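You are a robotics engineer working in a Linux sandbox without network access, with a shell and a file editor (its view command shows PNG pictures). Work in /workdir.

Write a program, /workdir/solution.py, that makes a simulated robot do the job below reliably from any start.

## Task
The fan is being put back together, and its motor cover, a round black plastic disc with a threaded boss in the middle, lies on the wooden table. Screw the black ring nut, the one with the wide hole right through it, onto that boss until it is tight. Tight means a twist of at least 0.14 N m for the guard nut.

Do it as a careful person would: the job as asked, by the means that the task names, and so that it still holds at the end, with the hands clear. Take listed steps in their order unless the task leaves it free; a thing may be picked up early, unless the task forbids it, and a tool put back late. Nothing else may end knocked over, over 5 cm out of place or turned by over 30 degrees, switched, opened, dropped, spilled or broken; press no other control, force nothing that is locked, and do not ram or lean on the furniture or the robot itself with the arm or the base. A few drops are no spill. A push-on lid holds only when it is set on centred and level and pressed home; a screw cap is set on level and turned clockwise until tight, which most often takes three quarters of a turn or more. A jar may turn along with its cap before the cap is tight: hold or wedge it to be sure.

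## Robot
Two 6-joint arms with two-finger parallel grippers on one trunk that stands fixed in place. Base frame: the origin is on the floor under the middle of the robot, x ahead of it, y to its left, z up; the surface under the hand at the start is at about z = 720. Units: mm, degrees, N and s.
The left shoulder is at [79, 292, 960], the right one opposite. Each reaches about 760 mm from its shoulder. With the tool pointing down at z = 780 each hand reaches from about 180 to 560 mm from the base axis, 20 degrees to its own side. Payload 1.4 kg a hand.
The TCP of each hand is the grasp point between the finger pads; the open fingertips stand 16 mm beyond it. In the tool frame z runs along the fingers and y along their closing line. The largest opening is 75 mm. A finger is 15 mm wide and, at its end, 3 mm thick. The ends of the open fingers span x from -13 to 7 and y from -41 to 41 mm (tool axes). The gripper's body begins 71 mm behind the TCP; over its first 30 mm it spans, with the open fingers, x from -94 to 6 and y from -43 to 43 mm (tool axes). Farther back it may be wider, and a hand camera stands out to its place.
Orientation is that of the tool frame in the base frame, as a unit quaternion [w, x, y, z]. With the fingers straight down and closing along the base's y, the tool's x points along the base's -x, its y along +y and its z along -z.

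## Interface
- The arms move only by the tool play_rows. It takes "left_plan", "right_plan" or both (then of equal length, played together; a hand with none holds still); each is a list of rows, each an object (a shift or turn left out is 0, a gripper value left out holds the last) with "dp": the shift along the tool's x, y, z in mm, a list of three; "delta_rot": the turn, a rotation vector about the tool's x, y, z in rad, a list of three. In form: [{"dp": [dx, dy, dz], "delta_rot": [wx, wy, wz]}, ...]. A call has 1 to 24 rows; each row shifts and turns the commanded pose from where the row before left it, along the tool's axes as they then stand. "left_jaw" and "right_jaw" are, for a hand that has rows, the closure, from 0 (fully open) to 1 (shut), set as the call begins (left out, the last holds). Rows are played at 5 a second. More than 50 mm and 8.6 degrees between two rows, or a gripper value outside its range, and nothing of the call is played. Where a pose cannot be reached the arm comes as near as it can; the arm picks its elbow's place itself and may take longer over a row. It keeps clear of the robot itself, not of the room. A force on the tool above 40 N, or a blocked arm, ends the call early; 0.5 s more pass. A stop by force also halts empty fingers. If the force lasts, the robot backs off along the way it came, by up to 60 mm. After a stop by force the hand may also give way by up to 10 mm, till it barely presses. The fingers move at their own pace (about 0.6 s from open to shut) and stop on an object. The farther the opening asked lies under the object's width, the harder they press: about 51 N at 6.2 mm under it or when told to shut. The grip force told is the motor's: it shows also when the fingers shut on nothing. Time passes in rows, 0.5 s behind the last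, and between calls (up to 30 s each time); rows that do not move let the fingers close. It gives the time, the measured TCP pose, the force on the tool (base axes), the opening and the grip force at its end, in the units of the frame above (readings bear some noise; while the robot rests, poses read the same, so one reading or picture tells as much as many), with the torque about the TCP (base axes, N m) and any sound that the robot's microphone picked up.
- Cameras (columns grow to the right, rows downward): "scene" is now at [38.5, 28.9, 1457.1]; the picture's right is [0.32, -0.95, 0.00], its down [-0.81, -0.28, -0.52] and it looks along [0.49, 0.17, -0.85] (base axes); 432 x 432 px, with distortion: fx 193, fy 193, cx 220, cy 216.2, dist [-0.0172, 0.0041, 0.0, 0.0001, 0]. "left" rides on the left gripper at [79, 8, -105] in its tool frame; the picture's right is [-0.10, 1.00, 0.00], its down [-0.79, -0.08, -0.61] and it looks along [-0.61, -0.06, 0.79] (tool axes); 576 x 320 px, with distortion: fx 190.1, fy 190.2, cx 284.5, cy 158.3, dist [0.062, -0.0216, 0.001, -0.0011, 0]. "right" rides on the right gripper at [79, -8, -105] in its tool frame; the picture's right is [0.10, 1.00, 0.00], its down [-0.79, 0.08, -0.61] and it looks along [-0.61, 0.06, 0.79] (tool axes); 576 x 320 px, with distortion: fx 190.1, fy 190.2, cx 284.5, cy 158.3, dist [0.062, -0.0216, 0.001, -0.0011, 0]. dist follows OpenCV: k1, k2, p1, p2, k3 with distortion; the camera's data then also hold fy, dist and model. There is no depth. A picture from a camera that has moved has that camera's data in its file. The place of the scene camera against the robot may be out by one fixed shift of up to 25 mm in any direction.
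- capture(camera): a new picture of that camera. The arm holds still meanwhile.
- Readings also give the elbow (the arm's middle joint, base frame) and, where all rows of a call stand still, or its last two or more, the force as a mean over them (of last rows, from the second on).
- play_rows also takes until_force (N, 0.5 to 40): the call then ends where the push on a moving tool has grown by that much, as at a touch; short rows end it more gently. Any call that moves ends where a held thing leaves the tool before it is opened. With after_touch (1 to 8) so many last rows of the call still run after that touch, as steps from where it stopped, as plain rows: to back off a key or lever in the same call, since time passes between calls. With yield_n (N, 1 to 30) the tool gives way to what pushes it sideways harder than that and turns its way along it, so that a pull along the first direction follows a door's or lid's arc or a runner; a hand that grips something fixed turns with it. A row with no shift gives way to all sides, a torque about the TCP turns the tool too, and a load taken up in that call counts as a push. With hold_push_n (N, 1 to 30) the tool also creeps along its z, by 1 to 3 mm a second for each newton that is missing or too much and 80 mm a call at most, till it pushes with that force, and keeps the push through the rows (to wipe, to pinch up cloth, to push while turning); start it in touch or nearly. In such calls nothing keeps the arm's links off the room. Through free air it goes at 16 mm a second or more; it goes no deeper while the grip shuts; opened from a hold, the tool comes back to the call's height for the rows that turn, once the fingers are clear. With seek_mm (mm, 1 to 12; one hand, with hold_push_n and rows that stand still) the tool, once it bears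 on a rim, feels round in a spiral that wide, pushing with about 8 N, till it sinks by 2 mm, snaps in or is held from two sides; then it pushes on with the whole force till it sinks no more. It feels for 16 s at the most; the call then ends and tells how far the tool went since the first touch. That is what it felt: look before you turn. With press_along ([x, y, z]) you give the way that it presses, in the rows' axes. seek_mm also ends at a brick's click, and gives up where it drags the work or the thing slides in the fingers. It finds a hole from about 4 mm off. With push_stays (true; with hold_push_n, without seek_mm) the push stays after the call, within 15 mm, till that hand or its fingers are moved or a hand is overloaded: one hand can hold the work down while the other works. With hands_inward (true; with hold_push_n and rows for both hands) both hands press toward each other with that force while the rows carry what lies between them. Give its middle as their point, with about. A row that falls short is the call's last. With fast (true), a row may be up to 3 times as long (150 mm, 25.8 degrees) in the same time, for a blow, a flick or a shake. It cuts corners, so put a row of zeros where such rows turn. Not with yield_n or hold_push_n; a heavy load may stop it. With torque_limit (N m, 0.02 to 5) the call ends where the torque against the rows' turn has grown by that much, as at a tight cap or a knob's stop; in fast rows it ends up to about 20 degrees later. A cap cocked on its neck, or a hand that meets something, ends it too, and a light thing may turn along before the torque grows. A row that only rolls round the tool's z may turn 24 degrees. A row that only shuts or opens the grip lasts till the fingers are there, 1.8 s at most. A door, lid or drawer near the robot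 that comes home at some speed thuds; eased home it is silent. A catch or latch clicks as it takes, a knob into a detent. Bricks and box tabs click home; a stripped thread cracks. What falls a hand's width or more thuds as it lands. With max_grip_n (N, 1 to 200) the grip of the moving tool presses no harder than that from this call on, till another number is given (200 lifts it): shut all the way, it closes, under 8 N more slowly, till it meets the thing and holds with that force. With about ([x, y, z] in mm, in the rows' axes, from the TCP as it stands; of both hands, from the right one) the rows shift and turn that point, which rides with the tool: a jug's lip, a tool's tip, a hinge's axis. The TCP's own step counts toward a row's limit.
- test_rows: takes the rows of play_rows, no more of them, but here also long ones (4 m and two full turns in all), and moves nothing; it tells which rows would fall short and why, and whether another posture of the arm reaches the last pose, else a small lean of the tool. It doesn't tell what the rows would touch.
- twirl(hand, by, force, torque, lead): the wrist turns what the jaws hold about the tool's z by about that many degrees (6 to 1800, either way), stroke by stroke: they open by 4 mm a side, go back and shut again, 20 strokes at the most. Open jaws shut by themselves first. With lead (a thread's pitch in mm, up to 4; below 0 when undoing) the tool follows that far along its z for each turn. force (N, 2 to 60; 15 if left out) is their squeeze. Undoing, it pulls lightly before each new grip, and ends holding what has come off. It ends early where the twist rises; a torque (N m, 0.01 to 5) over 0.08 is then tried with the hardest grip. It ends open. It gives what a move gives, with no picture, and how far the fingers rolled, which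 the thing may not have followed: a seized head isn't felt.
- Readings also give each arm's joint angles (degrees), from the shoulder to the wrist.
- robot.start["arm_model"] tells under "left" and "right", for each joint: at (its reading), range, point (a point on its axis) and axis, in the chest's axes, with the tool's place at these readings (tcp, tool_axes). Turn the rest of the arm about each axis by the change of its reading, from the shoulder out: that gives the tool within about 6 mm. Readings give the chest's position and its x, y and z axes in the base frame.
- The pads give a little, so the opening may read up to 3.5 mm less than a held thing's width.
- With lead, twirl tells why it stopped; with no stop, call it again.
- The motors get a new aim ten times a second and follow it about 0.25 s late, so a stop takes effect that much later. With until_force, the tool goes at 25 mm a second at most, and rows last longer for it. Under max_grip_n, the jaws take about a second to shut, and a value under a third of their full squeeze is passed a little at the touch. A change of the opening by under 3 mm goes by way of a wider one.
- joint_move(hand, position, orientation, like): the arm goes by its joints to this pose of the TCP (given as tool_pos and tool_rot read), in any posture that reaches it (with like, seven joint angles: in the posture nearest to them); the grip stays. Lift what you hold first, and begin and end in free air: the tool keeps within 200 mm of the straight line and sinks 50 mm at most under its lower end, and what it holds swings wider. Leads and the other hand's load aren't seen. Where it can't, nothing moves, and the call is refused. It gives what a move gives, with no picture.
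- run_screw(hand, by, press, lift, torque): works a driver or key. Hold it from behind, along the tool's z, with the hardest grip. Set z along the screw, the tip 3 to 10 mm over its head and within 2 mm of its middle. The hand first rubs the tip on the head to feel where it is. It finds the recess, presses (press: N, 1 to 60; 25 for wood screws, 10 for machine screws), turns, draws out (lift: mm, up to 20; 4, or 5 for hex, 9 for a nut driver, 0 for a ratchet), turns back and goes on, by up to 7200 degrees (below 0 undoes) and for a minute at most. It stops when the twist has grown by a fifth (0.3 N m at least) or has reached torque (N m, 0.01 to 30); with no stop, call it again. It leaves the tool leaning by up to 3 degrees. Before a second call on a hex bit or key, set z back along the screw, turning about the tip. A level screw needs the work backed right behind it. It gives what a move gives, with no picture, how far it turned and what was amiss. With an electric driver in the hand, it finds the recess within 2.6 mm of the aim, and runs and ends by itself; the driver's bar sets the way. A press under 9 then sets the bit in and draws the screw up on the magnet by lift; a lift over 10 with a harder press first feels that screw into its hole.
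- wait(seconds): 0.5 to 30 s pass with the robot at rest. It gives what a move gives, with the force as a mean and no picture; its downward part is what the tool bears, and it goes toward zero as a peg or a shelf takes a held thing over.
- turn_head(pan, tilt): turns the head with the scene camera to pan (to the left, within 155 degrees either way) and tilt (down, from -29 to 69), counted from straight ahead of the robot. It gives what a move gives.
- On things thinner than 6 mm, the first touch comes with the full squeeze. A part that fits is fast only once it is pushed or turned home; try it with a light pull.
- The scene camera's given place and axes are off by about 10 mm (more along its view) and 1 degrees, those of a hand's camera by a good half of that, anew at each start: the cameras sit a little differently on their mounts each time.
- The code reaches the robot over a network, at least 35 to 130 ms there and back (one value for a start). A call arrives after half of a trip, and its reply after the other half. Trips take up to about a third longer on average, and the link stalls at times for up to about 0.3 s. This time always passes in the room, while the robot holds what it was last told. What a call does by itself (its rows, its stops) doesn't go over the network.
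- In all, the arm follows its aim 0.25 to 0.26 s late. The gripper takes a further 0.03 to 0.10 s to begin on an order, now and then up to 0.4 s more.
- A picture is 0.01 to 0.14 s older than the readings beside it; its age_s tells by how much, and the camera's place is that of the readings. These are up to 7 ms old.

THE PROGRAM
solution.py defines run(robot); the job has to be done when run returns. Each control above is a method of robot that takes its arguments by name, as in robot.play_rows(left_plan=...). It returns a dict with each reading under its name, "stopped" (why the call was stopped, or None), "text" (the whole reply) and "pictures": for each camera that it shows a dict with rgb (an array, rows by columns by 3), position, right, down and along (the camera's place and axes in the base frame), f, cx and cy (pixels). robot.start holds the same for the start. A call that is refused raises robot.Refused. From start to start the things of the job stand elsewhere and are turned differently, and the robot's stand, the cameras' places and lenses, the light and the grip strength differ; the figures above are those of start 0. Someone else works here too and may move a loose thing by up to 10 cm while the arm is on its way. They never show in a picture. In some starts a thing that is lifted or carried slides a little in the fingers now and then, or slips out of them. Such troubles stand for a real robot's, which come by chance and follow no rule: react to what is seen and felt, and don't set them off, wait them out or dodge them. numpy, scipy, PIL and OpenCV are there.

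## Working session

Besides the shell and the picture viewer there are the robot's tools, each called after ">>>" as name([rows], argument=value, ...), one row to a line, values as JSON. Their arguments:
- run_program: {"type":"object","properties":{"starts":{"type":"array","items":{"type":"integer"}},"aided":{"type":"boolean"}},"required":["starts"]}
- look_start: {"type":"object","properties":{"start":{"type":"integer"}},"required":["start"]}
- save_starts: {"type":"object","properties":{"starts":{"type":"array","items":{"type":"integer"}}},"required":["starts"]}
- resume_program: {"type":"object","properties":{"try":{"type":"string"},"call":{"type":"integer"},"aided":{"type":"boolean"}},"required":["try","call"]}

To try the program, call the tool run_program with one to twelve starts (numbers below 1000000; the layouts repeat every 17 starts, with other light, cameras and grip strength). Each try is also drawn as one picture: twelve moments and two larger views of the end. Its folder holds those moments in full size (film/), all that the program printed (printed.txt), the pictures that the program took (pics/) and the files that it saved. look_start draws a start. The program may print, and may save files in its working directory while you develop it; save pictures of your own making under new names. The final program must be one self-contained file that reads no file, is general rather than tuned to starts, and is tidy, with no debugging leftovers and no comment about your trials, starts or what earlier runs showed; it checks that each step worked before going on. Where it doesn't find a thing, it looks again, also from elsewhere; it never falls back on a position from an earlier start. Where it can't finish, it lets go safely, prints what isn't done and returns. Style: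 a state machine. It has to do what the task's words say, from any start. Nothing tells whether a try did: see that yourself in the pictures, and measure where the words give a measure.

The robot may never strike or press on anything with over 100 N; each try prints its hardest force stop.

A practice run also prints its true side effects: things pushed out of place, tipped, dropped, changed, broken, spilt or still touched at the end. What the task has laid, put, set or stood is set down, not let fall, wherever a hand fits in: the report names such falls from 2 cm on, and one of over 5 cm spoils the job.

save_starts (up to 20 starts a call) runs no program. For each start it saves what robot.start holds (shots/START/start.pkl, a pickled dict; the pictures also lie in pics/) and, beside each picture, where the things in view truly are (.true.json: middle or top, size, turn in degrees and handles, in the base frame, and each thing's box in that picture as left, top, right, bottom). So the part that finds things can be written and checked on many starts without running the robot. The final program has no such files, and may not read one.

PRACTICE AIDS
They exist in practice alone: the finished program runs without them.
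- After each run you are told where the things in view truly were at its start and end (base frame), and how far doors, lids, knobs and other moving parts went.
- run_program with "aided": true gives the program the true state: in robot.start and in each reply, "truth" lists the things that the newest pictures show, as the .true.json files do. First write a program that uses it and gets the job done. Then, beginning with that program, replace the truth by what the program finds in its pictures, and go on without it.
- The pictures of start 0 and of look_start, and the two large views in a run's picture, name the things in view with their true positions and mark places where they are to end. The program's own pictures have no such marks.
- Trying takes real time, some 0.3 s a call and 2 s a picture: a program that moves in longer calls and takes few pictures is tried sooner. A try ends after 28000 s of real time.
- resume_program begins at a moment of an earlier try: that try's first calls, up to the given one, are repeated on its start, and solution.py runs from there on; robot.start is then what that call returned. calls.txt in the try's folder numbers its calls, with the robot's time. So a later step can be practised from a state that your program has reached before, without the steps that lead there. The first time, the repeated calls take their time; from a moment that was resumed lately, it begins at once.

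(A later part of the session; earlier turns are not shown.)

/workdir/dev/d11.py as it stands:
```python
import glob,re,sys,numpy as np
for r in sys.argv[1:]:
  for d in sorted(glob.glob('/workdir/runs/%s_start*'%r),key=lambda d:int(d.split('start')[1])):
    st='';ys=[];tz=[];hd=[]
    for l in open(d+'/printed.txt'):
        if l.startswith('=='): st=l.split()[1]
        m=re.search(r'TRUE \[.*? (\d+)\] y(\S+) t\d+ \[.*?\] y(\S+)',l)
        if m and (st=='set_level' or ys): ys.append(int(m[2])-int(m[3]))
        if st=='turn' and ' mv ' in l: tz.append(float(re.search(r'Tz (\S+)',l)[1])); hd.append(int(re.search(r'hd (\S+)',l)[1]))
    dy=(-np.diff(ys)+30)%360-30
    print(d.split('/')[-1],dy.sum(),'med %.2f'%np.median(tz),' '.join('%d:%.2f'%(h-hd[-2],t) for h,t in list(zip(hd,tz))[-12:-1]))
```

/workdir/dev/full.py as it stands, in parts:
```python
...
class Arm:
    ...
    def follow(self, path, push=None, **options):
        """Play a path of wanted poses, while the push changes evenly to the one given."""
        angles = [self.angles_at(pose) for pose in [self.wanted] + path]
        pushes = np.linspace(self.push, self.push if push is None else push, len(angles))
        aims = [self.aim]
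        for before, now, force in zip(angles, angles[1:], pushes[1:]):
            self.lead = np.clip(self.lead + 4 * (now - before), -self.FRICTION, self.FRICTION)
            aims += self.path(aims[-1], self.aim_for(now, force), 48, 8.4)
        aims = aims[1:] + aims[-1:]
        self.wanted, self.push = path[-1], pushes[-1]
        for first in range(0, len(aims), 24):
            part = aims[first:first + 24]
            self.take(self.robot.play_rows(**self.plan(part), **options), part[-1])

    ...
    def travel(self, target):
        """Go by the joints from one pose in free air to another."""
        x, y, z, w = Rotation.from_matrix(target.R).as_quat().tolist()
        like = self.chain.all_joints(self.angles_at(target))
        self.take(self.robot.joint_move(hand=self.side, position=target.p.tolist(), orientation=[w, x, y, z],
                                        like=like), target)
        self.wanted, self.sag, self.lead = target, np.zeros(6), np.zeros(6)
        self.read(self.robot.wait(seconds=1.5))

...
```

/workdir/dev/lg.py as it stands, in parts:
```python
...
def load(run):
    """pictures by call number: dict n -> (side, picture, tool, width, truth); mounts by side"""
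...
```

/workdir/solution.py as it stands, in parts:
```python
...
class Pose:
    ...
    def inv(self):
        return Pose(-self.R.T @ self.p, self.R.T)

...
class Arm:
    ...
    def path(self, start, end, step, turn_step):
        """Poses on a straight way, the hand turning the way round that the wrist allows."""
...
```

>>> run_program(starts=[114,115,116,117,118,4021,17333,52808,230417,481152,770009,999983])

```text
start 114: the program ran to its end; ended at 309 s after 328 calls; force stops 0; side effects: none; picture: runs/032_start114/film.png
truly, at the start (base frame, mm): motor cover middle [301.0, 103.0, 736.0], turned 96.0 degrees; grease brush middle [343.0, 272.0, 724.0], turned -45.0 degrees; spinner nut middle [481.0, 226.0, 733.0], turned -45.0 degrees; steel parts dish middle [537.0, 141.0, 733.0], turned -45.0 degrees; small oil cup middle [297.0, 368.0, 734.0], turned -45.0 degrees; guard nut middle [566.0, -71.0, 728.0], turned -45.0 degrees; rim ring clip middle [360.0, 479.0, 727.0], turned to 80.0 degrees (shut 0.0, open 80.0); right table drawer middle [643.0, -202.0, 611.0], slid to 0.0 (shut 0.0, open 300.0)
truly, at the end (base frame, mm): motor cover middle [301.0, 94.0, 736.0], turned 100.0 degrees; small oil cup middle [297.0, 368.0, 734.0], turned -45.0 degrees; grease brush middle [343.0, 272.0, 724.0], turned -45.0 degrees; guard nut middle [301.0, 94.0, 743.0], turned -129.0 degrees; spinner nut middle [481.0, 226.0, 733.0], turned -45.0 degrees; rim ring clip middle [360.0, 479.0, 727.0], turned to 80.0 degrees (shut 0.0, open 80.0); steel parts dish middle [537.0, 141.0, 733.0], turned -45.0 degrees; left table drawer middle [322.0, 120.0, 611.0], slid to 0.0 (shut 0.0, open 300.0)
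truly, parts that move: rim ring clip turns from 0 (shut) to 80 (open) degrees: 80 at the start, 80 to 80 on the way, 80 at the end; right table drawer slides from 0 (shut) to 300 (open) mm: 0 at the start, 0 to 0 on the way, 0 at the end; left table drawer slides from 0 (shut) to 300 (open) mm: 0 at the start, 0 to 0 on the way, 0 at the end
Done: the nut is screwed down tight on the cover.

start 115: the program ran to its end; ended at 297 s after 302 calls; force stops 0; side effects: none; picture: runs/032_start115/film.png
truly, at the start (base frame, mm): motor cover middle [370.0, 90.0, 736.0], turned 56.0 degrees; grease brush middle [378.0, 236.0, 724.0], turned -45.0 degrees; small oil cup middle [332.0, 332.0, 734.0], turned -45.0 degrees; spinner nut middle [516.0, 191.0, 733.0], turned -45.0 degrees; left table drawer middle [357.0, 85.0, 611.0], slid to 0.0 (shut 0.0, open 300.0); steel parts dish middle [573.0, 106.0, 733.0], turned -45.0 degrees; rim ring clip middle [396.0, 444.0, 727.0], turned to 80.0 degrees (shut 0.0, open 80.0); guard nut middle [601.0, -106.0, 728.0], turned -45.0 degrees
truly, at the end (base frame, mm): motor cover middle [370.0, 92.0, 736.0], turned 54.0 degrees; small oil cup middle [332.0, 332.0, 734.0], turned -45.0 degrees; grease brush middle [378.0, 236.0, 724.0], turned -45.0 degrees; rim ring clip middle [396.0, 444.0, 727.0], turned to 80.0 degrees (shut 0.0, open 80.0); guard nut middle [370.0, 92.0, 743.0], turned -178.0 degrees; spinner nut middle [516.0, 191.0, 733.0], turned -45.0 degrees; steel parts dish middle [573.0, 106.0, 733.0], turned -45.0 degrees; left table drawer middle [357.0, 85.0, 611.0], slid to 0.0 (shut 0.0, open 300.0)
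truly, parts that move: left table drawer slides from 0 (shut) to 300 (open) mm: 0 at the start, 0 to 0 on the way, 0 at the end; rim ring clip turns from 0 (shut) to 80 (open) degrees: 80 at the start, 80 to 80 on the way, 80 at the end
Done: the nut is screwed down tight on the cover.

start 116: the program ran to its end; ended at 400 s after 602 calls; force stops 0; side effects: none; picture: runs/032_start116/film.png
truly, at the start (base frame, mm): motor cover middle [316.0, 110.0, 736.0], turned -110.0 degrees; grease brush middle [307.0, 307.0, 724.0], turned -45.0 degrees; spinner nut middle [445.0, 262.0, 733.0], turned -45.0 degrees; steel parts dish middle [502.0, 177.0, 733.0], turned -45.0 degrees; guard nut middle [530.0, -35.0, 728.0], turned -45.0 degrees; small oil cup middle [262.0, 403.0, 734.0], turned -45.0 degrees; left table drawer middle [286.0, 155.0, 611.0], slid to 0.0 (shut 0.0, open 300.0); rim ring clip middle [325.0, 515.0, 727.0], turned to 80.0 degrees (shut 0.0, open 80.0); right table drawer middle [608.0, -166.0, 611.0], slid to 0.0 (shut 0.0, open 300.0)
truly, at the end (base frame, mm): motor cover middle [321.0, 112.0, 736.0], turned -123.0 degrees; grease brush middle [307.0, 307.0, 724.0], turned -45.0 degrees; small oil cup middle [262.0, 403.0, 734.0], turned -45.0 degrees; spinner nut middle [445.0, 262.0, 733.0], turned -45.0 degrees; guard nut middle [321.0, 112.0, 743.0], turned 75.0 degrees; steel parts dish middle [502.0, 177.0, 733.0], turned -45.0 degrees; left table drawer middle [286.0, 155.0, 611.0], slid to 0.0 (shut 0.0, open 300.0)
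truly, parts that move: left table drawer slides from 0 (shut) to 300 (open) mm: 0 at the start, 0 to 0 on the way, 0 at the end; rim ring clip turns from 0 (shut) to 80 (open) degrees: 80 at the start, 80 to 80 on the way, 80 at the end; right table drawer slides from 0 (shut) to 300 (open) mm: 0 at the start, 0 to 0 on the way, 0 at the end
Done: the nut is screwed down tight on the cover.

start 117: the program ran to its end; ended at 303 s after 334 calls; force stops 0; side effects: none; picture: runs/032_start117/film.png
truly, at the start (base frame, mm): motor cover middle [296.0, 28.0, 736.0], turned -41.0 degrees; grease brush middle [343.0, 272.0, 724.0], turned -45.0 degrees; guard nut middle [566.0, -71.0, 728.0], turned -45.0 degrees; spinner nut middle [481.0, 226.0, 733.0], turned -45.0 degrees; small oil cup middle [297.0, 368.0, 734.0], turned -45.0 degrees; steel parts dish middle [537.0, 141.0, 733.0], turned -45.0 degrees; left table drawer middle [322.0, 120.0, 611.0], slid to 0.0 (shut 0.0, open 300.0); right table drawer middle [643.0, -202.0, 611.0], slid to 0.0 (shut 0.0, open 300.0); rim ring clip middle [360.0, 479.0, 727.0], turned to 80.0 degrees (shut 0.0, open 80.0)
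truly, at the end (base frame, mm): motor cover middle [294.0, 24.0, 736.0], turned -42.0 degrees; small oil cup middle [297.0, 368.0, 734.0], turned -45.0 degrees; grease brush middle [343.0, 272.0, 724.0], turned -45.0 degrees; rim ring clip middle [360.0, 479.0, 727.0], turned to 80.0 degrees (shut 0.0, open 80.0); spinner nut middle [481.0, 226.0, 733.0], turned -45.0 degrees; guard nut middle [294.0, 24.0, 743.0], turned -121.0 degrees; steel parts dish middle [537.0, 141.0, 733.0], turned -45.0 degrees; left table drawer middle [322.0, 120.0, 611.0], slid to 0.0 (shut 0.0, open 300.0)
truly, parts that move: left table drawer slides from 0 (shut) to 300 (open) mm: 0 at the start, 0 to 0 on the way, 0 at the end; right table drawer slides from 0 (shut) to 300 (open) mm: 0 at the start, 0 to 0 on the way, 0 at the end; rim ring clip turns from 0 (shut) to 80 (open) degrees: 80 at the start, 80 to 80 on the way, 80 at the end
Done: the nut is screwed down tight on the cover.

start 118: the program ran to its end; ended at 324 s after 333 calls; force stops 0; side effects: none; picture: runs/032_start118/film.png
truly, at the start (base frame, mm): motor cover middle [388.0, 18.0, 736.0], turned -144.0 degrees; guard nut middle [530.0, -35.0, 728.0], turned -45.0 degrees; grease brush middle [307.0, 307.0, 724.0], turned -45.0 degrees; spinner nut middle [445.0, 262.0, 733.0], turned -45.0 degrees; steel parts dish middle [502.0, 177.0, 733.0], turned -45.0 degrees; left table drawer middle [286.0, 155.0, 611.0], slid to 0.0 (shut 0.0, open 300.0); small oil cup middle [262.0, 403.0, 734.0], turned -45.0 degrees
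truly, at the end (base frame, mm): motor cover middle [382.0, 22.0, 736.0], turned -148.0 degrees; grease brush middle [307.0, 307.0, 724.0], turned -45.0 degrees; small oil cup middle [262.0, 403.0, 734.0], turned -45.0 degrees; spinner nut middle [445.0, 262.0, 733.0], turned -45.0 degrees; rim ring clip middle [325.0, 515.0, 727.0], turned to 80.0 degrees (shut 0.0, open 80.0); steel parts dish middle [502.0, 177.0, 733.0], turned -45.0 degrees; guard nut middle [382.0, 22.0, 743.0], turned 155.0 degrees; left table drawer middle [286.0, 155.0, 611.0], slid to 0.0 (shut 0.0, open 300.0)
truly, parts that move: left table drawer slides from 0 (shut) to 300 (open) mm: 0 at the start, 0 to 0 on the way, 0 at the end; rim ring clip turns from 0 (shut) to 80 (open) degrees: 80 at the start, 80 to 80 on the way, 80 at the end; right table drawer slides from 0 (shut) to 300 (open) mm: 0 at the start, 0 to 0 on the way, 0 at the end
Done: the nut is screwed down tight on the cover.

start 4021: the program ran to its end; ended at 289 s after 313 calls; force stops 0; side effects: none; picture: runs/032_start4021/film.png
truly, at the start (base frame, mm): motor cover middle [362.0, -61.0, 736.0], turned 129.0 degrees; grease brush middle [343.0, 272.0, 724.0], turned -45.0 degrees; spinner nut middle [481.0, 226.0, 733.0], turned -45.0 degrees; guard nut middle [566.0, -71.0, 728.0], turned -45.0 degrees; steel parts dish middle [537.0, 141.0, 733.0], turned -45.0 degrees; small oil cup middle [297.0, 368.0, 734.0], turned -45.0 degrees; right table drawer middle [643.0, -202.0, 611.0], slid to 0.0 (shut 0.0, open 300.0)
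truly, at the end (base frame, mm): motor cover middle [355.0, -64.0, 736.0], turned 124.0 degrees; small oil cup middle [297.0, 368.0, 734.0], turned -45.0 degrees; grease brush middle [343.0, 272.0, 724.0], turned -45.0 degrees; spinner nut middle [481.0, 226.0, 733.0], turned -45.0 degrees; rim ring clip middle [360.0, 479.0, 727.0], turned to 80.0 degrees (shut 0.0, open 80.0); guard nut middle [355.0, -64.0, 743.0], turned 141.0 degrees; steel parts dish middle [537.0, 141.0, 733.0], turned -45.0 degrees; left table drawer middle [322.0, 120.0, 611.0], slid to 0.0 (shut 0.0, open 300.0)
truly, parts that move: right table drawer slides from 0 (shut) to 300 (open) mm: 0 at the start, 0 to 0 on the way, 0 at the end; rim ring clip turns from 0 (shut) to 80 (open) degrees: 80 at the start, 80 to 80 on the way, 80 at the end; left table drawer slides from 0 (shut) to 300 (open) mm: 0 at the start, 0 to 0 on the way, 0 at the end
Done: the nut is screwed down tight on the cover.

start 17333: the program ran to its end; ended at 310 s after 334 calls; force stops 0; side effects: none; picture: runs/032_start17333/film.png
truly, at the start (base frame, mm): motor cover middle [298.0, 102.0, 736.0], turned -17.0 degrees; grease brush middle [343.0, 272.0, 724.0], turned -45.0 degrees; small oil cup middle [297.0, 368.0, 734.0], turned -45.0 degrees; spinner nut middle [481.0, 226.0, 733.0], turned -45.0 degrees; steel parts dish middle [537.0, 141.0, 733.0], turned -45.0 degrees; left table drawer middle [322.0, 120.0, 611.0], slid to 0.0 (shut 0.0, open 300.0); guard nut middle [566.0, -71.0, 728.0], turned -45.0 degrees; rim ring clip middle [360.0, 479.0, 727.0], turned to 80.0 degrees (shut 0.0, open 80.0)
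truly, at the end (base frame, mm): motor cover middle [300.0, 99.0, 736.0], turned -15.0 degrees; small oil cup middle [297.0, 368.0, 734.0], turned -45.0 degrees; grease brush middle [343.0, 272.0, 724.0], turned -45.0 degrees; guard nut middle [300.0, 99.0, 743.0], turned -128.0 degrees; rim ring clip middle [360.0, 479.0, 727.0], turned to 80.0 degrees (shut 0.0, open 80.0); spinner nut middle [481.0, 226.0, 733.0], turned -45.0 degrees; steel parts dish middle [537.0, 141.0, 733.0], turned -45.0 degrees; left table drawer middle [322.0, 120.0, 611.0], slid to 0.0 (shut 0.0, open 300.0)
truly, parts that move: left table drawer slides from 0 (shut) to 300 (open) mm: 0 at the start, 0 to 0 on the way, 0 at the end; rim ring clip turns from 0 (shut) to 80 (open) degrees: 80 at the start, 80 to 80 on the way, 80 at the end
Done: the nut is screwed down tight on the cover.

start 52808: the program ran to its end; ended at 299 s after 306 calls; force stops 0; side effects: none; picture: runs/032_start52808/film.png
truly, at the start (base frame, mm): motor cover middle [470.0, 85.0, 736.0], turned 132.0 degrees; guard nut middle [566.0, 0.0, 728.0], turned -45.0 degrees; grease brush middle [343.0, 343.0, 724.0], turned -45.0 degrees; spinner nut middle [481.0, 297.0, 733.0], turned -45.0 degrees; steel parts dish middle [537.0, 212.0, 733.0], turned -45.0 degrees; small oil cup middle [297.0, 438.0, 734.0], turned -45.0 degrees; left table drawer middle [322.0, 191.0, 611.0], slid to 0.0 (shut 0.0, open 300.0)
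truly, at the end (base frame, mm): motor cover middle [467.0, 87.0, 736.0], turned 134.0 degrees; grease brush middle [343.0, 343.0, 724.0], turned -45.0 degrees; small oil cup middle [297.0, 438.0, 734.0], turned -45.0 degrees; spinner nut middle [481.0, 297.0, 733.0], turned -45.0 degrees; steel parts dish middle [537.0, 212.0, 733.0], turned -45.0 degrees; rim ring clip middle [360.0, 550.0, 727.0], turned to 80.0 degrees (shut 0.0, open 80.0); guard nut middle [467.0, 87.0, 743.0], turned 160.0 degrees; left table drawer middle [322.0, 191.0, 611.0], slid to 0.0 (shut 0.0, open 300.0)
truly, parts that move: left table drawer slides from 0 (shut) to 300 (open) mm: 0 at the start, 0 to 0 on the way, 0 at the end; rim ring clip turns from 0 (shut) to 80 (open) degrees: 80 at the start, 80 to 80 on the way, 80 at the end; right table drawer slides from 0 (shut) to 300 (open) mm: 0 at the start, 0 to 0 on the way, 0 at the end
Done: the nut is screwed down tight on the cover.

start 230417: the program ran to its end; ended at 309 s after 340 calls; force stops 0; side effects: none; picture: runs/032_start230417/film.png
truly, at the start (base frame, mm): motor cover middle [388.0, 18.0, 736.0], turned -144.0 degrees; spinner nut middle [445.0, 262.0, 733.0], turned -45.0 degrees; grease brush middle [307.0, 307.0, 724.0], turned -45.0 degrees; steel parts dish middle [502.0, 177.0, 733.0], turned -45.0 degrees; small oil cup middle [261.0, 403.0, 734.0], turned -45.0 degrees; left table drawer middle [286.0, 156.0, 611.0], slid to 0.0 (shut 0.0, open 300.0); guard nut middle [530.0, -35.0, 728.0], turned -45.0 degrees; rim ring clip middle [325.0, 515.0, 727.0], turned to 80.0 degrees (shut 0.0, open 80.0)
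truly, at the end (base frame, mm): motor cover middle [386.0, 21.0, 736.0], turned -148.0 degrees; grease brush middle [307.0, 307.0, 724.0], turned -45.0 degrees; small oil cup middle [261.0, 403.0, 734.0], turned -45.0 degrees; spinner nut middle [445.0, 262.0, 733.0], turned -45.0 degrees; rim ring clip middle [325.0, 515.0, 727.0], turned to 80.0 degrees (shut 0.0, open 80.0); steel parts dish middle [502.0, 177.0, 733.0], turned -45.0 degrees; guard nut middle [386.0, 21.0, 743.0], turned 157.0 degrees; left table drawer middle [286.0, 156.0, 611.0], slid to 0.0 (shut 0.0, open 300.0)
truly, parts that move: left table drawer slides from 0 (shut) to 300 (open) mm: 0 at the start, 0 to 0 on the way, 0 at the end; rim ring clip turns from 0 (shut) to 80 (open) degrees: 80 at the start, 80 to 80 on the way, 80 at the end; right table drawer slides from 0 (shut) to 300 (open) mm: 0 at the start, 0 to 0 on the way, 0 at the end
Done: the nut is screwed down tight on the cover.

start 481152: the program ran to its end; ended at 353 s after 597 calls; force stops 0; side effects: none; picture: runs/032_start481152/film.png
truly, at the start (base frame, mm): motor cover middle [267.0, 42.0, 736.0], turned 91.0 degrees; spinner nut middle [481.0, 226.0, 733.0], turned -45.0 degrees; grease brush middle [342.0, 272.0, 724.0], turned -45.0 degrees; steel parts dish middle [537.0, 142.0, 733.0], turned -45.0 degrees; small oil cup middle [297.0, 368.0, 734.0], turned -45.0 degrees; left table drawer middle [322.0, 120.0, 611.0], slid to 0.0 (shut 0.0, open 300.0); guard nut middle [566.0, -70.0, 728.0], turned -45.0 degrees; rim ring clip middle [360.0, 480.0, 727.0], turned to 80.0 degrees (shut 0.0, open 80.0)
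truly, at the end (base frame, mm): motor cover middle [272.0, 28.0, 736.0], turned 93.0 degrees; small oil cup middle [297.0, 368.0, 734.0], turned -45.0 degrees; grease brush middle [342.0, 272.0, 724.0], turned -45.0 degrees; rim ring clip middle [360.0, 480.0, 727.0], turned to 80.0 degrees (shut 0.0, open 80.0); spinner nut middle [481.0, 226.0, 733.0], turned -45.0 degrees; guard nut middle [272.0, 28.0, 743.0], turned -121.0 degrees; steel parts dish middle [537.0, 142.0, 733.0], turned -45.0 degrees; left table drawer middle [322.0, 120.0, 611.0], slid to 0.0 (shut 0.0, open 300.0)
truly, parts that move: left table drawer slides from 0 (shut) to 300 (open) mm: 0 at the start, 0 to 0 on the way, 0 at the end; rim ring clip turns from 0 (shut) to 80 (open) degrees: 80 at the start, 80 to 80 on the way, 80 at the end
Done: the nut is screwed down tight on the cover.

start 770009: the program ran to its end; ended at 279 s after 300 calls; force stops 0; side effects: none; picture: runs/032_start770009/film.png
truly, at the start (base frame, mm): motor cover middle [395.0, 22.0, 736.0], turned -35.0 degrees; grease brush middle [343.0, 272.0, 724.0], turned -45.0 degrees; spinner nut middle [481.0, 226.0, 733.0], turned -45.0 degrees; steel parts dish middle [537.0, 141.0, 733.0], turned -45.0 degrees; left table drawer middle [322.0, 120.0, 611.0], slid to 0.0 (shut 0.0, open 300.0); small oil cup middle [297.0, 368.0, 734.0], turned -45.0 degrees; guard nut middle [566.0, -71.0, 728.0], turned -45.0 degrees
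truly, at the end (base frame, mm): motor cover middle [387.0, 17.0, 736.0], turned -35.0 degrees; small oil cup middle [297.0, 368.0, 734.0], turned -45.0 degrees; grease brush middle [343.0, 272.0, 724.0], turned -45.0 degrees; spinner nut middle [481.0, 226.0, 733.0], turned -45.0 degrees; rim ring clip middle [360.0, 479.0, 727.0], turned to 80.0 degrees (shut 0.0, open 80.0); guard nut middle [387.0, 17.0, 743.0], turned 172.0 degrees; steel parts dish middle [537.0, 141.0, 733.0], turned -45.0 degrees; left table drawer middle [322.0, 120.0, 611.0], slid to 0.0 (shut 0.0, open 300.0)
truly, parts that move: left table drawer slides from 0 (shut) to 300 (open) mm: 0 at the start, 0 to 0 on the way, 0 at the end; rim ring clip turns from 0 (shut) to 80 (open) degrees: 80 at the start, 80 to 80 on the way, 80 at the end; right table drawer slides from 0 (shut) to 300 (open) mm: 0 at the start, 0 to 0 on the way, 0 at the end
Done: the nut is screwed down tight on the cover.

start 999983: the program ran to its end; ended at 283 s after 307 calls; force stops 0; side effects: none; picture: runs/032_start999983/film.png
truly, at the start (base frame, mm): motor cover middle [362.0, -61.0, 736.0], turned 129.0 degrees; grease brush middle [343.0, 272.0, 724.0], turned -45.0 degrees; spinner nut middle [481.0, 226.0, 733.0], turned -45.0 degrees; steel parts dish middle [537.0, 141.0, 733.0], turned -45.0 degrees; left table drawer middle [322.0, 120.0, 611.0], slid to 0.0 (shut 0.0, open 300.0); guard nut middle [566.0, -71.0, 728.0], turned -45.0 degrees; small oil cup middle [297.0, 368.0, 734.0], turned -45.0 degrees; rim ring clip middle [360.0, 479.0, 727.0], turned to 80.0 degrees (shut 0.0, open 80.0)
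truly, at the end (base frame, mm): motor cover middle [354.0, -67.0, 736.0], turned 125.0 degrees; small oil cup middle [297.0, 368.0, 734.0], turned -45.0 degrees; grease brush middle [343.0, 272.0, 724.0], turned -45.0 degrees; spinner nut middle [481.0, 226.0, 733.0], turned -45.0 degrees; rim ring clip middle [360.0, 479.0, 727.0], turned to 80.0 degrees (shut 0.0, open 80.0); guard nut middle [354.0, -67.0, 743.0], turned 145.0 degrees; steel parts dish middle [537.0, 141.0, 733.0], turned -45.0 degrees; left table drawer middle [322.0, 120.0, 611.0], slid to 0.0 (shut 0.0, open 300.0)
truly, parts that move: left table drawer slides from 0 (shut) to 300 (open) mm: 0 at the start, 0 to 0 on the way, 0 at the end; rim ring clip turns from 0 (shut) to 80 (open) degrees: 80 at the start, 80 to 80 on the way, 80 at the end; right table drawer slides from 0 (shut) to 300 (open) mm: 0 at the start, 0 to 0 on the way, 0 at the end
Done: the nut is screwed down tight on the cover.
```

View /workdir/runs/032_start116/film.png

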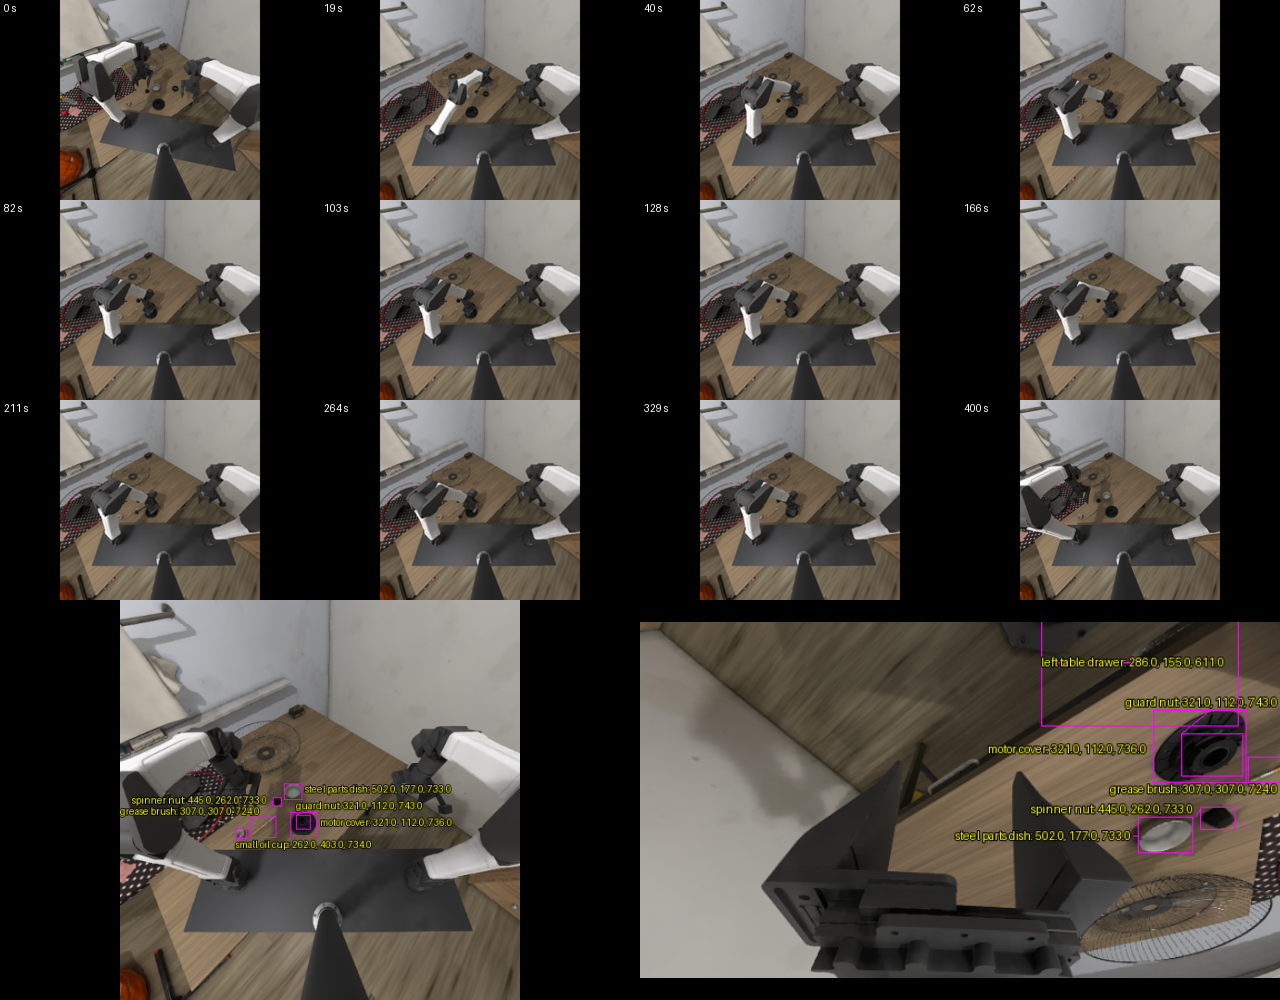

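```bash
cd /workdir && for d in runs/032_start*; do echo "$d: $(cat $d/printed.txt | tr '\n' '|')"; done; echo; awk '{print $4}' runs/032_start116/calls.txt | uniq -c | awk '{printf "%s×%s ", $2, $1}' | sed 's/play_rows/P/g; s/capture/C/g; s/test_rows/T/g; s/joint_move/J/g; s/wait/W/g'; echo; tail -45 runs/032_start116/calls.txt | tr '\n' ';'; echo; ls runs/032_start116/pics | tr '\n' ' '; echo; cat d11.py; ls -d runs/0{25,27,28,29,30}_start* | awk -F'start' '{ if ($2 % 17 == 14) print $0 }'; cat dev/mk.sh
```

```text
runs/032_start114: Done: the nut is screwed down tight on the cover.|
runs/032_start115: Done: the nut is screwed down tight on the cover.|
runs/032_start116: Done: the nut is screwed down tight on the cover.|
runs/032_start117: Done: the nut is screwed down tight on the cover.|
runs/032_start118: Done: the nut is screwed down tight on the cover.|
runs/032_start17333: Done: the nut is screwed down tight on the cover.|
runs/032_start230417: Done: the nut is screwed down tight on the cover.|
runs/032_start4021: Done: the nut is screwed down tight on the cover.|
runs/032_start481152: Done: the nut is screwed down tight on the cover.|
runs/032_start52808: Done: the nut is screwed down tight on the cover.|
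runs/032_start770009: Done: the nut is screwed down tight on the cover.|
runs/032_start999983: Done: the nut is screwed down tight on the cover.|

J×1 W×1 J×1 W×1 turn_head×1 C×1 T×1 J×1 W×1 C×1 T×1 J×1 W×1 C×1 T×33 P×1 C×1 P×1 C×1 P×1 C×1 P×1 C×1 P×2 C×1 P×1 T×27 P×1 C×1 P×1 C×1 P×1 C×1 T×4 P×1 C×1 P×1 C×1 P×1 C×1 P×1 C×1 P×1 C×1 P×1 C×1 P×5 C×1 T×254 P×1 C×1 T×23 P×3 C×1 P×2 C×1 P×2 C×1 P×7 C×1 P×3 C×1 P×2 C×1 P×2 C×1 P×11 C×1 P×3 C×1 P×2 C×1 P×2 C×1 P×11 C×1 P×3 C×1 P×2 C×1 P×2 C×1 P×11 C×1 P×3 C×1 P×2 C×1 P×2 C×1 P×11 C×1 P×3 C×1 P×2 C×1 P×2 C×1 P×11 C×1 P×3 C×1 P×2 C×1 P×2 C×1 P×27 C×1 P×3 C×1 P×2 C×1 P×2 C×1 P×25 C×1 P×3 T×1 P×1 J×1 W×1 
558 339.0 s play_rows;559 339.1 s capture;560 341.0 s play_rows;561 342.7 s play_rows;562 347.2 s play_rows;563 347.3 s capture;564 348.6 s play_rows;565 349.8 s play_rows;566 350.0 s capture;567 351.3 s play_rows;568 353.1 s play_rows;569 353.2 s capture;570 354.9 s play_rows;571 356.4 s play_rows;572 357.9 s play_rows;573 359.3 s play_rows;574 360.8 s play_rows;575 362.2 s play_rows;576 363.7 s play_rows;577 365.1 s play_rows;578 366.6 s play_rows;579 368.0 s play_rows;580 369.5 s play_rows;581 370.9 s play_rows;582 372.3 s play_rows;583 373.8 s play_rows;584 375.3 s play_rows;585 376.7 s play_rows;586 378.2 s play_rows;587 379.6 s play_rows;588 381.1 s play_rows;589 382.5 s play_rows;590 384.0 s play_rows;591 385.5 s play_rows;592 386.9 s play_rows;593 388.4 s play_rows;594 390.0 s play_rows;595 390.1 s capture;596 392.1 s play_rows;597 393.6 s play_rows;598 395.2 s play_rows;599 395.4 s test_rows;600 396.4 s play_rows;601 397.7 s joint_move;602 399.8 s wait;
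000_left.json 000_left.png 000_right.json 000_right.png 000_scene.json 000_scene.png 007_scene.json 007_scene.png 011_left.json 011_left.png 016_left.json 016_left.png 052_left.json 052_left.png 055_left.json 055_left.png 057_left.json 057_left.png 059_left.json 059_left.png 063_left.json 063_left.png 095_left.json 095_left.png 097_left.json 097_left.png 099_left.json 099_left.png 106_left.json 106_left.png 108_left.json 108_left.png 111_left.json 111_left.png 113_left.json 113_left.png 116_left.json 116_left.png 118_left.json 118_left.png 125_left.json 125_left.png 389_left.json 389_left.png 418_left.json 418_left.png 421_left.json 421_left.png 424_left.json 424_left.png 434_left.json 434_left.png 439_left.json 439_left.png 442_left.json 442_left.png 445_left.json 445_left.png 459_left.json 459_left.png 464_left.json 464_left.png 467_left.json 467_left.png 471_left.json 471_left.png 484_left.json 484_left.png 489_left.json 489_left.png 492_left.json 492_left.png 495_left.json 495_left.png 509_left.json 509_left.png 513_left.json 513_left.png 516_left.json 516_left.png 520_left.json 520_left.png 533_left.json 533_left.png 537_left.json 537_left.png 541_left.json 541_left.png 544_left.json 544_left.png 557_left.json 557_left.png 561_left.json 561_left.png 565_left.json 565_left.png 568_left.json 568_left.png 598_left.json 598_left.png 603_left.json 603_left.png 606_left.json 606_left.png 609_left.json 609_left.png 637_left.json 637_left.png 
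runs/025_start14
runs/027_start99
#!/bin/bash
cd /workdir/dev; if [ "$1" = final ]; then cat core.py job.py > ../solution.py; else cat core.py job.py debug.py > ../solution.py; fi; cat core.py job.py > full.py; python3 -c "import ast;ast.parse(open('/workdir/solution.py').read())"cat: d11.py: No such file or directory
```

```bash
cd /workdir && cat dev/d11.py; echo ------; cat runs/032_start116/pics/125_left.json | head -c 900; echo; echo ------; cat dev/debug.py; echo -----; grep -n -i -E "twist|stroke|tight" runs/027_start99/printed.txt | tail -12 | cut -c1-600
```

```text
import glob,re,sys,numpy as np
for r in sys.argv[1:]:
  for d in sorted(glob.glob('/workdir/runs/%s_start*'%r),key=lambda d:int(d.split('start')[1])):
    st='';ys=[];tz=[];hd=[]
    for l in open(d+'/printed.txt'):
        if l.startswith('=='): st=l.split()[1]
        m=re.search(r'TRUE \[.*? (\d+)\] y(\S+) t\d+ \[.*?\] y(\S+)',l)
        if m and (st=='set_level' or ys): ys.append(int(m[2])-int(m[3]))
        if st=='turn' and ' mv ' in l: tz.append(float(re.search(r'Tz (\S+)',l)[1])); hd.append(int(re.search(r'hd (\S+)',l)[1]))
    dy=(-np.diff(ys)+30)%360-30
    print(d.split('/')[-1],dy.sum(),'med %.2f'%np.median(tz),' '.join('%d:%.2f'%(h-hd[-2],t) for h,t in list(zip(hd,tz))[-12:-1]))
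------
{"position": [400.6, 186.0, 827.8], "right": [0.5913, -0.8019, 0.0859], "down": [-0.4473, -0.2374, 0.8623], "along": [-0.6712, -0.5482, -0.499], "f": 190.1, "cx": 284.5, "cy": 158.3, "fy": 190.2, "dist": [0.062, -0.0216, 0.001, -0.0011, 0], "model": "radial", "age_s": 0.043}
------


# ================= DEBUG
import pickle, time, traceback
np.set_printoptions(precision=1, suppress=True, linewidth=220)
DBG = {'truth': {}, 'last': {}, 'log': []}
class Rec:
    def __init__(s, r):
        s.r = r; s.start = r.start; s.Refused = r.Refused; s.note('start', {}, r.start)
    def note(s, n, kw, o):
        for t in o.get('truth', []) or []: DBG['truth'][t['name']] = t
        if 'right_tool_pos' in o: DBG['last'] = o
        if n != 'test_rows': DBG['log'].append((n, kw, dict(o)))
        DBG['n'] = DBG.get('n', -1) + 1
        extra = [l for l in o['text'].split('\n') if n in ('play_rows', 'joint_move') and not l.startswith(('time', 'left_', 'right_', 'chest', 'head', 'left joints allow', 'right joints allow', 'truth'))]
        if extra: print('   !!', extra)
        return o
    def __getattr__(s, n):
        return lambda **kw: s.note(n, kw, getattr(s.r, n)(**kw))
def tr():
    T = DBG['truth']
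    return 'TRUE ' + ' '.join('%s y%d t%d' % (np.array(T[n]['centre']).astype(int), T[n]['yaw'], T[n].get('tilt', 0)) for n in ('guard nut', 'motor cover') if n in T) if T else ''
def fp(P): return '%s %s h%.0f' % (P.p, np.degrees(P.axis[:2]), heading_of(P))
def spy(cls, name, after=None, before=None):
    f = getattr(cls, name)
    def g(self, *a, **k):
        if before: before(self, *a, **k)
        r = f(self, *a, **k)
        if after: after(self, r, *a, **k)
        return r
    g.__name__ = name; setattr(cls, name, g)
def p_follow(a, r, path, *x, **k):
    o = DBG['last']; h = a.side
    print('   #%d mv' % DBG['n'], h[0], o['time_s'], a.tool(GRIP_POINT), 'hd %.0f' % heading_of(a.tool), 'e', a.tool.p - a.wanted.p, np.degrees(rotvec(a.tool.R @ a.wanted.R.T)), 'F', o[h + '_force'], 'Tz', o[h + '_torque'][2], 'w', a.width)
spy(Arm, 'follow', p_follow); spy(Arm, 'travel', p_follow)
def p_cover(v, r, *a, **k):
    j = DBG['job']; c = r[0]; rel = c.inv() @ j.arm.tool
    print('   #%d cover' % DBG['n'], fp(c), 's%.2f v%.2f' % r[1:], 'NUT ' + fp(rel @ j.held) if j.held is not None else 'GRIP %s' % rel(GRIP_POINT), tr())
spy(View, 'measure_cover', p_cover)
def p_nut(v, r, *a, **k):
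    j = DBG['job']; h = r[0].inv() @ j.arm.tool; h = Pose(R=spin(-heading_of(h))) @ h
    print('   #%d nut' % DBG['n'], fp(r[0]), 's%.2f v%.2f' % r[1:], 'grip', h(GRIP_POINT), 'lean %.1f roll %.1f' % (np.degrees(np.arcsin(h.axis[0])), np.degrees(h.R[2, 1])), tr())
spy(View, 'measure_nut', p_nut)
spy(View, 'measure_mount', lambda v, r, *a: print('   mount', r[0].p, np.degrees(rotvec(r[0].R)), '%.2f' % r[1]))
spy(View, 'measure_nut_height', lambda v, r, *a: print('   height', r, tr()))
spy(View, 'spot', lambda v, r, *a: print('   spot', r and r.p))
spy(Arm, 'free_headings', lambda a, r, c, lean: print('   free', a.side, '%.0f' % lean, np.array(r[:1] + r[-1:])))
STATES = [n for n in 'survey inspect_parts pick carry hook_on set_level turn make_room choose_turning_arm regrip finish hand_on recover give_up put_down back_away search_cover pick_off_cover'.split() if hasattr(Job, n)]
for n in STATES: spy(Job, n, None, lambda j, *a, n=n: print('==', n, j.arm.side, DBG['last'].get('time_s'), 'cpu %.0f' % time.process_time()))
spy(Job, 'search_cover', lambda j, r: print('   rest', j.rest(UP * 7.75), 'tilt %.0f' % angle_between(j.rest.axis, UP), tr()))
spy(View, 'rate_rests', lambda v, r, *a: print('   rated %.1f' % r.max()))
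def run(robot):
    try:
        DBG['job'] = Job(Rec(robot)); DBG['job'].run()
    except Exception: traceback.print_exc(file=__import__('sys').stdout)
    pickle.dump([(n, kw, {k: v for k, v in o.items() if k != 'text'}) for n, kw, o in DBG['log']], open('log.pkl', 'wb'))
    print((' ' * 99 + '\n') * 25)
-----
264:Done: the nut is screwed down tight on the cover.
```

```bash
cd /workdir && md5sum solution.py runs/031_start102/solution.py runs/032_start116/solution.py && cat > dev/turns.py <<'EOF'
import glob, json, sys, numpy as np
def wrap(a): return (a + 180) % 360 - 180
def heading(path):
    j = json.load(open(path)); s = 1 if path.endswith('right.json') else -1
    C = np.array([j['right'], j['down'], j['along']]).T
    M = np.array([[0.10 * s, 1.0, 0], [-0.79, 0.08 * s, -0.61], [-0.61, 0.06 * s, 0.79]]).T
    R = C @ np.linalg.inv(M)
    return np.degrees(np.arctan2(-R[0, 1], R[1, 1]))
for r in sys.argv[1:]:
    for d in sorted(glob.glob('/workdir/runs/%s_start*' % r), key=lambda d: int(d.split('start')[1])):
        calls = [l.split()[3] for l in open(d + '/calls.txt')]
        caps = [i for i, c in enumerate(calls) if c == 'capture']
        pics = sorted((p for p in glob.glob(d + '/pics/*.json') if '/000_' not in p and 'true' not in p), key=lambda p: int(p.split('/')[-1].split('_')[0]))
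        if len(caps) != len(pics):
            print(d, 'mismatch', len(caps), len(pics)); continue
        strokes = []
        for a, b, pa, pb in zip(caps, caps[1:], pics, pics[1:]):
            between = calls[a + 1:b]
            if len(between) >= 4 and set(between) == {'play_rows'}:
                t = (heading(pa) - heading(pb) + 10) % 360 - 10
                if t < 15.5 * (len(between) - 2) + 5: strokes.append(t)
        print(d.split('/')[-1], 'sum %.0f' % sum(strokes), np.round(strokes).astype(int))
EOF
python3 dev/turns.py 031 032; echo "--- aided reference (hand turn, then true nut turn and twists)"; python3 dev/turns.py 030; python3 dev/d11.py 030
```

```text
d8cf2c9244516600ff44a5aa2ca3573e  solution.py
d8cf2c9244516600ff44a5aa2ca3573e  runs/031_start102/solution.py
d8cf2c9244516600ff44a5aa2ca3573e  runs/032_start116/solution.py
031_start102 sum 900 [ 71 204 179 180 180  85]
031_start103 sum 901 [ 64  71 120 120 120 121 120 120  46]
031_start104 sum 900 [118 180 180 181 180  63]
031_start105 sum 896 [108 130 180 179 120 120  58]
031_start106 sum 899 [ 69 130 120 120 120 121 119  99]
031_start107 sum 897 [119 120 121 120 119 121 120  57]
031_start108 sum 899 [ 92 130 180 180 181 136]
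031_start109 sum 901 [ 73 130 119 121 120 120 121  96]
031_start110 sum 899 [119 180 180 180 180  60]
031_start111 sum 902 [113 180 180 180 180  69]
031_start112 sum 906 [ 69 129 120 120 120 119 121 108]
031_start113 sum 900 [108 132 179 181 179 121]
032_start114 sum 899 [ 64 141 120 120 119 121 120  94]
032_start115 sum 898 [109 130 180 181 180 119]
032_start116 sum 903 [ 35  69 120 119 122 120 119 120  80]
032_start117 sum 901 [ 69 119 121 120 119 120 121 112]
032_start118 sum 903 [102 120 120 120 120 120 119  82]
032_start4021 sum 902 [ 93 180 179 181 180  88]
032_start17333 sum 905 [ 72 122 119 120 121 120 119 113]
032_start52808 sum 899 [109 129 180 181 180 120]
032_start230417 sum 902 [102 119 119 121 119 121 119  82]
032_start481152 sum 900 [ 59  71 122 119 121 120 120 120  48]
032_start770009 sum 900 [107 132 179 180 179 122]
032_start999983 sum 902 [ 89 190 180 180 180  82]
--- aided reference (hand turn, then true nut turn and twists)
030_start1 sum 901 [ 59  71 121 119 120 120 120 121  48]
030_start18 sum 901 [ 65  71 120 121 120 120 120 121  44]
030_start35 sum 906 [ 59  71 120 120 121 119 120 121  55]
030_start36 sum 899 [119 179 180 180 181  60]
030_start52 sum 904 [ 59  71 121 120 120 120 121 119  53]
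030_start69 sum 899 [ 59  73 120 120 121 119 121 120  46]
030_start1 899 med 0.08 23:0.13 18:0.14 13:0.24 10:0.22 7:0.30 5:0.35 4:0.29 3:0.33 2:0.30 1:0.31 0:0.46
030_start18 900 med 0.08 25:0.16 19:0.19 15:0.18 11:0.29 9:0.28 7:0.32 6:0.31 5:0.31 3:0.26 2:0.31 0:0.39
030_start35 901 med 0.08 24:0.13 20:0.21 16:0.21 13:0.24 9:0.28 7:0.28 5:0.27 3:0.30 1:0.28 1:0.41 0:0.41
030_start36 901 med 0.08 30:0.07 25:0.14 21:0.13 16:0.18 11:0.24 8:0.27 5:0.32 4:0.28 2:0.29 0:0.42 0:0.44
030_start52 900 med 0.08 24:0.11 19:0.18 14:0.24 11:0.26 8:0.31 7:0.30 5:0.30 3:0.31 2:0.29 1:0.44 0:0.39
030_start69 900 med 0.09 26:0.09 21:0.16 16:0.23 13:0.22 9:0.28 7:0.28 5:0.30 3:0.32 1:0.29 0:0.42 0:0.40
```

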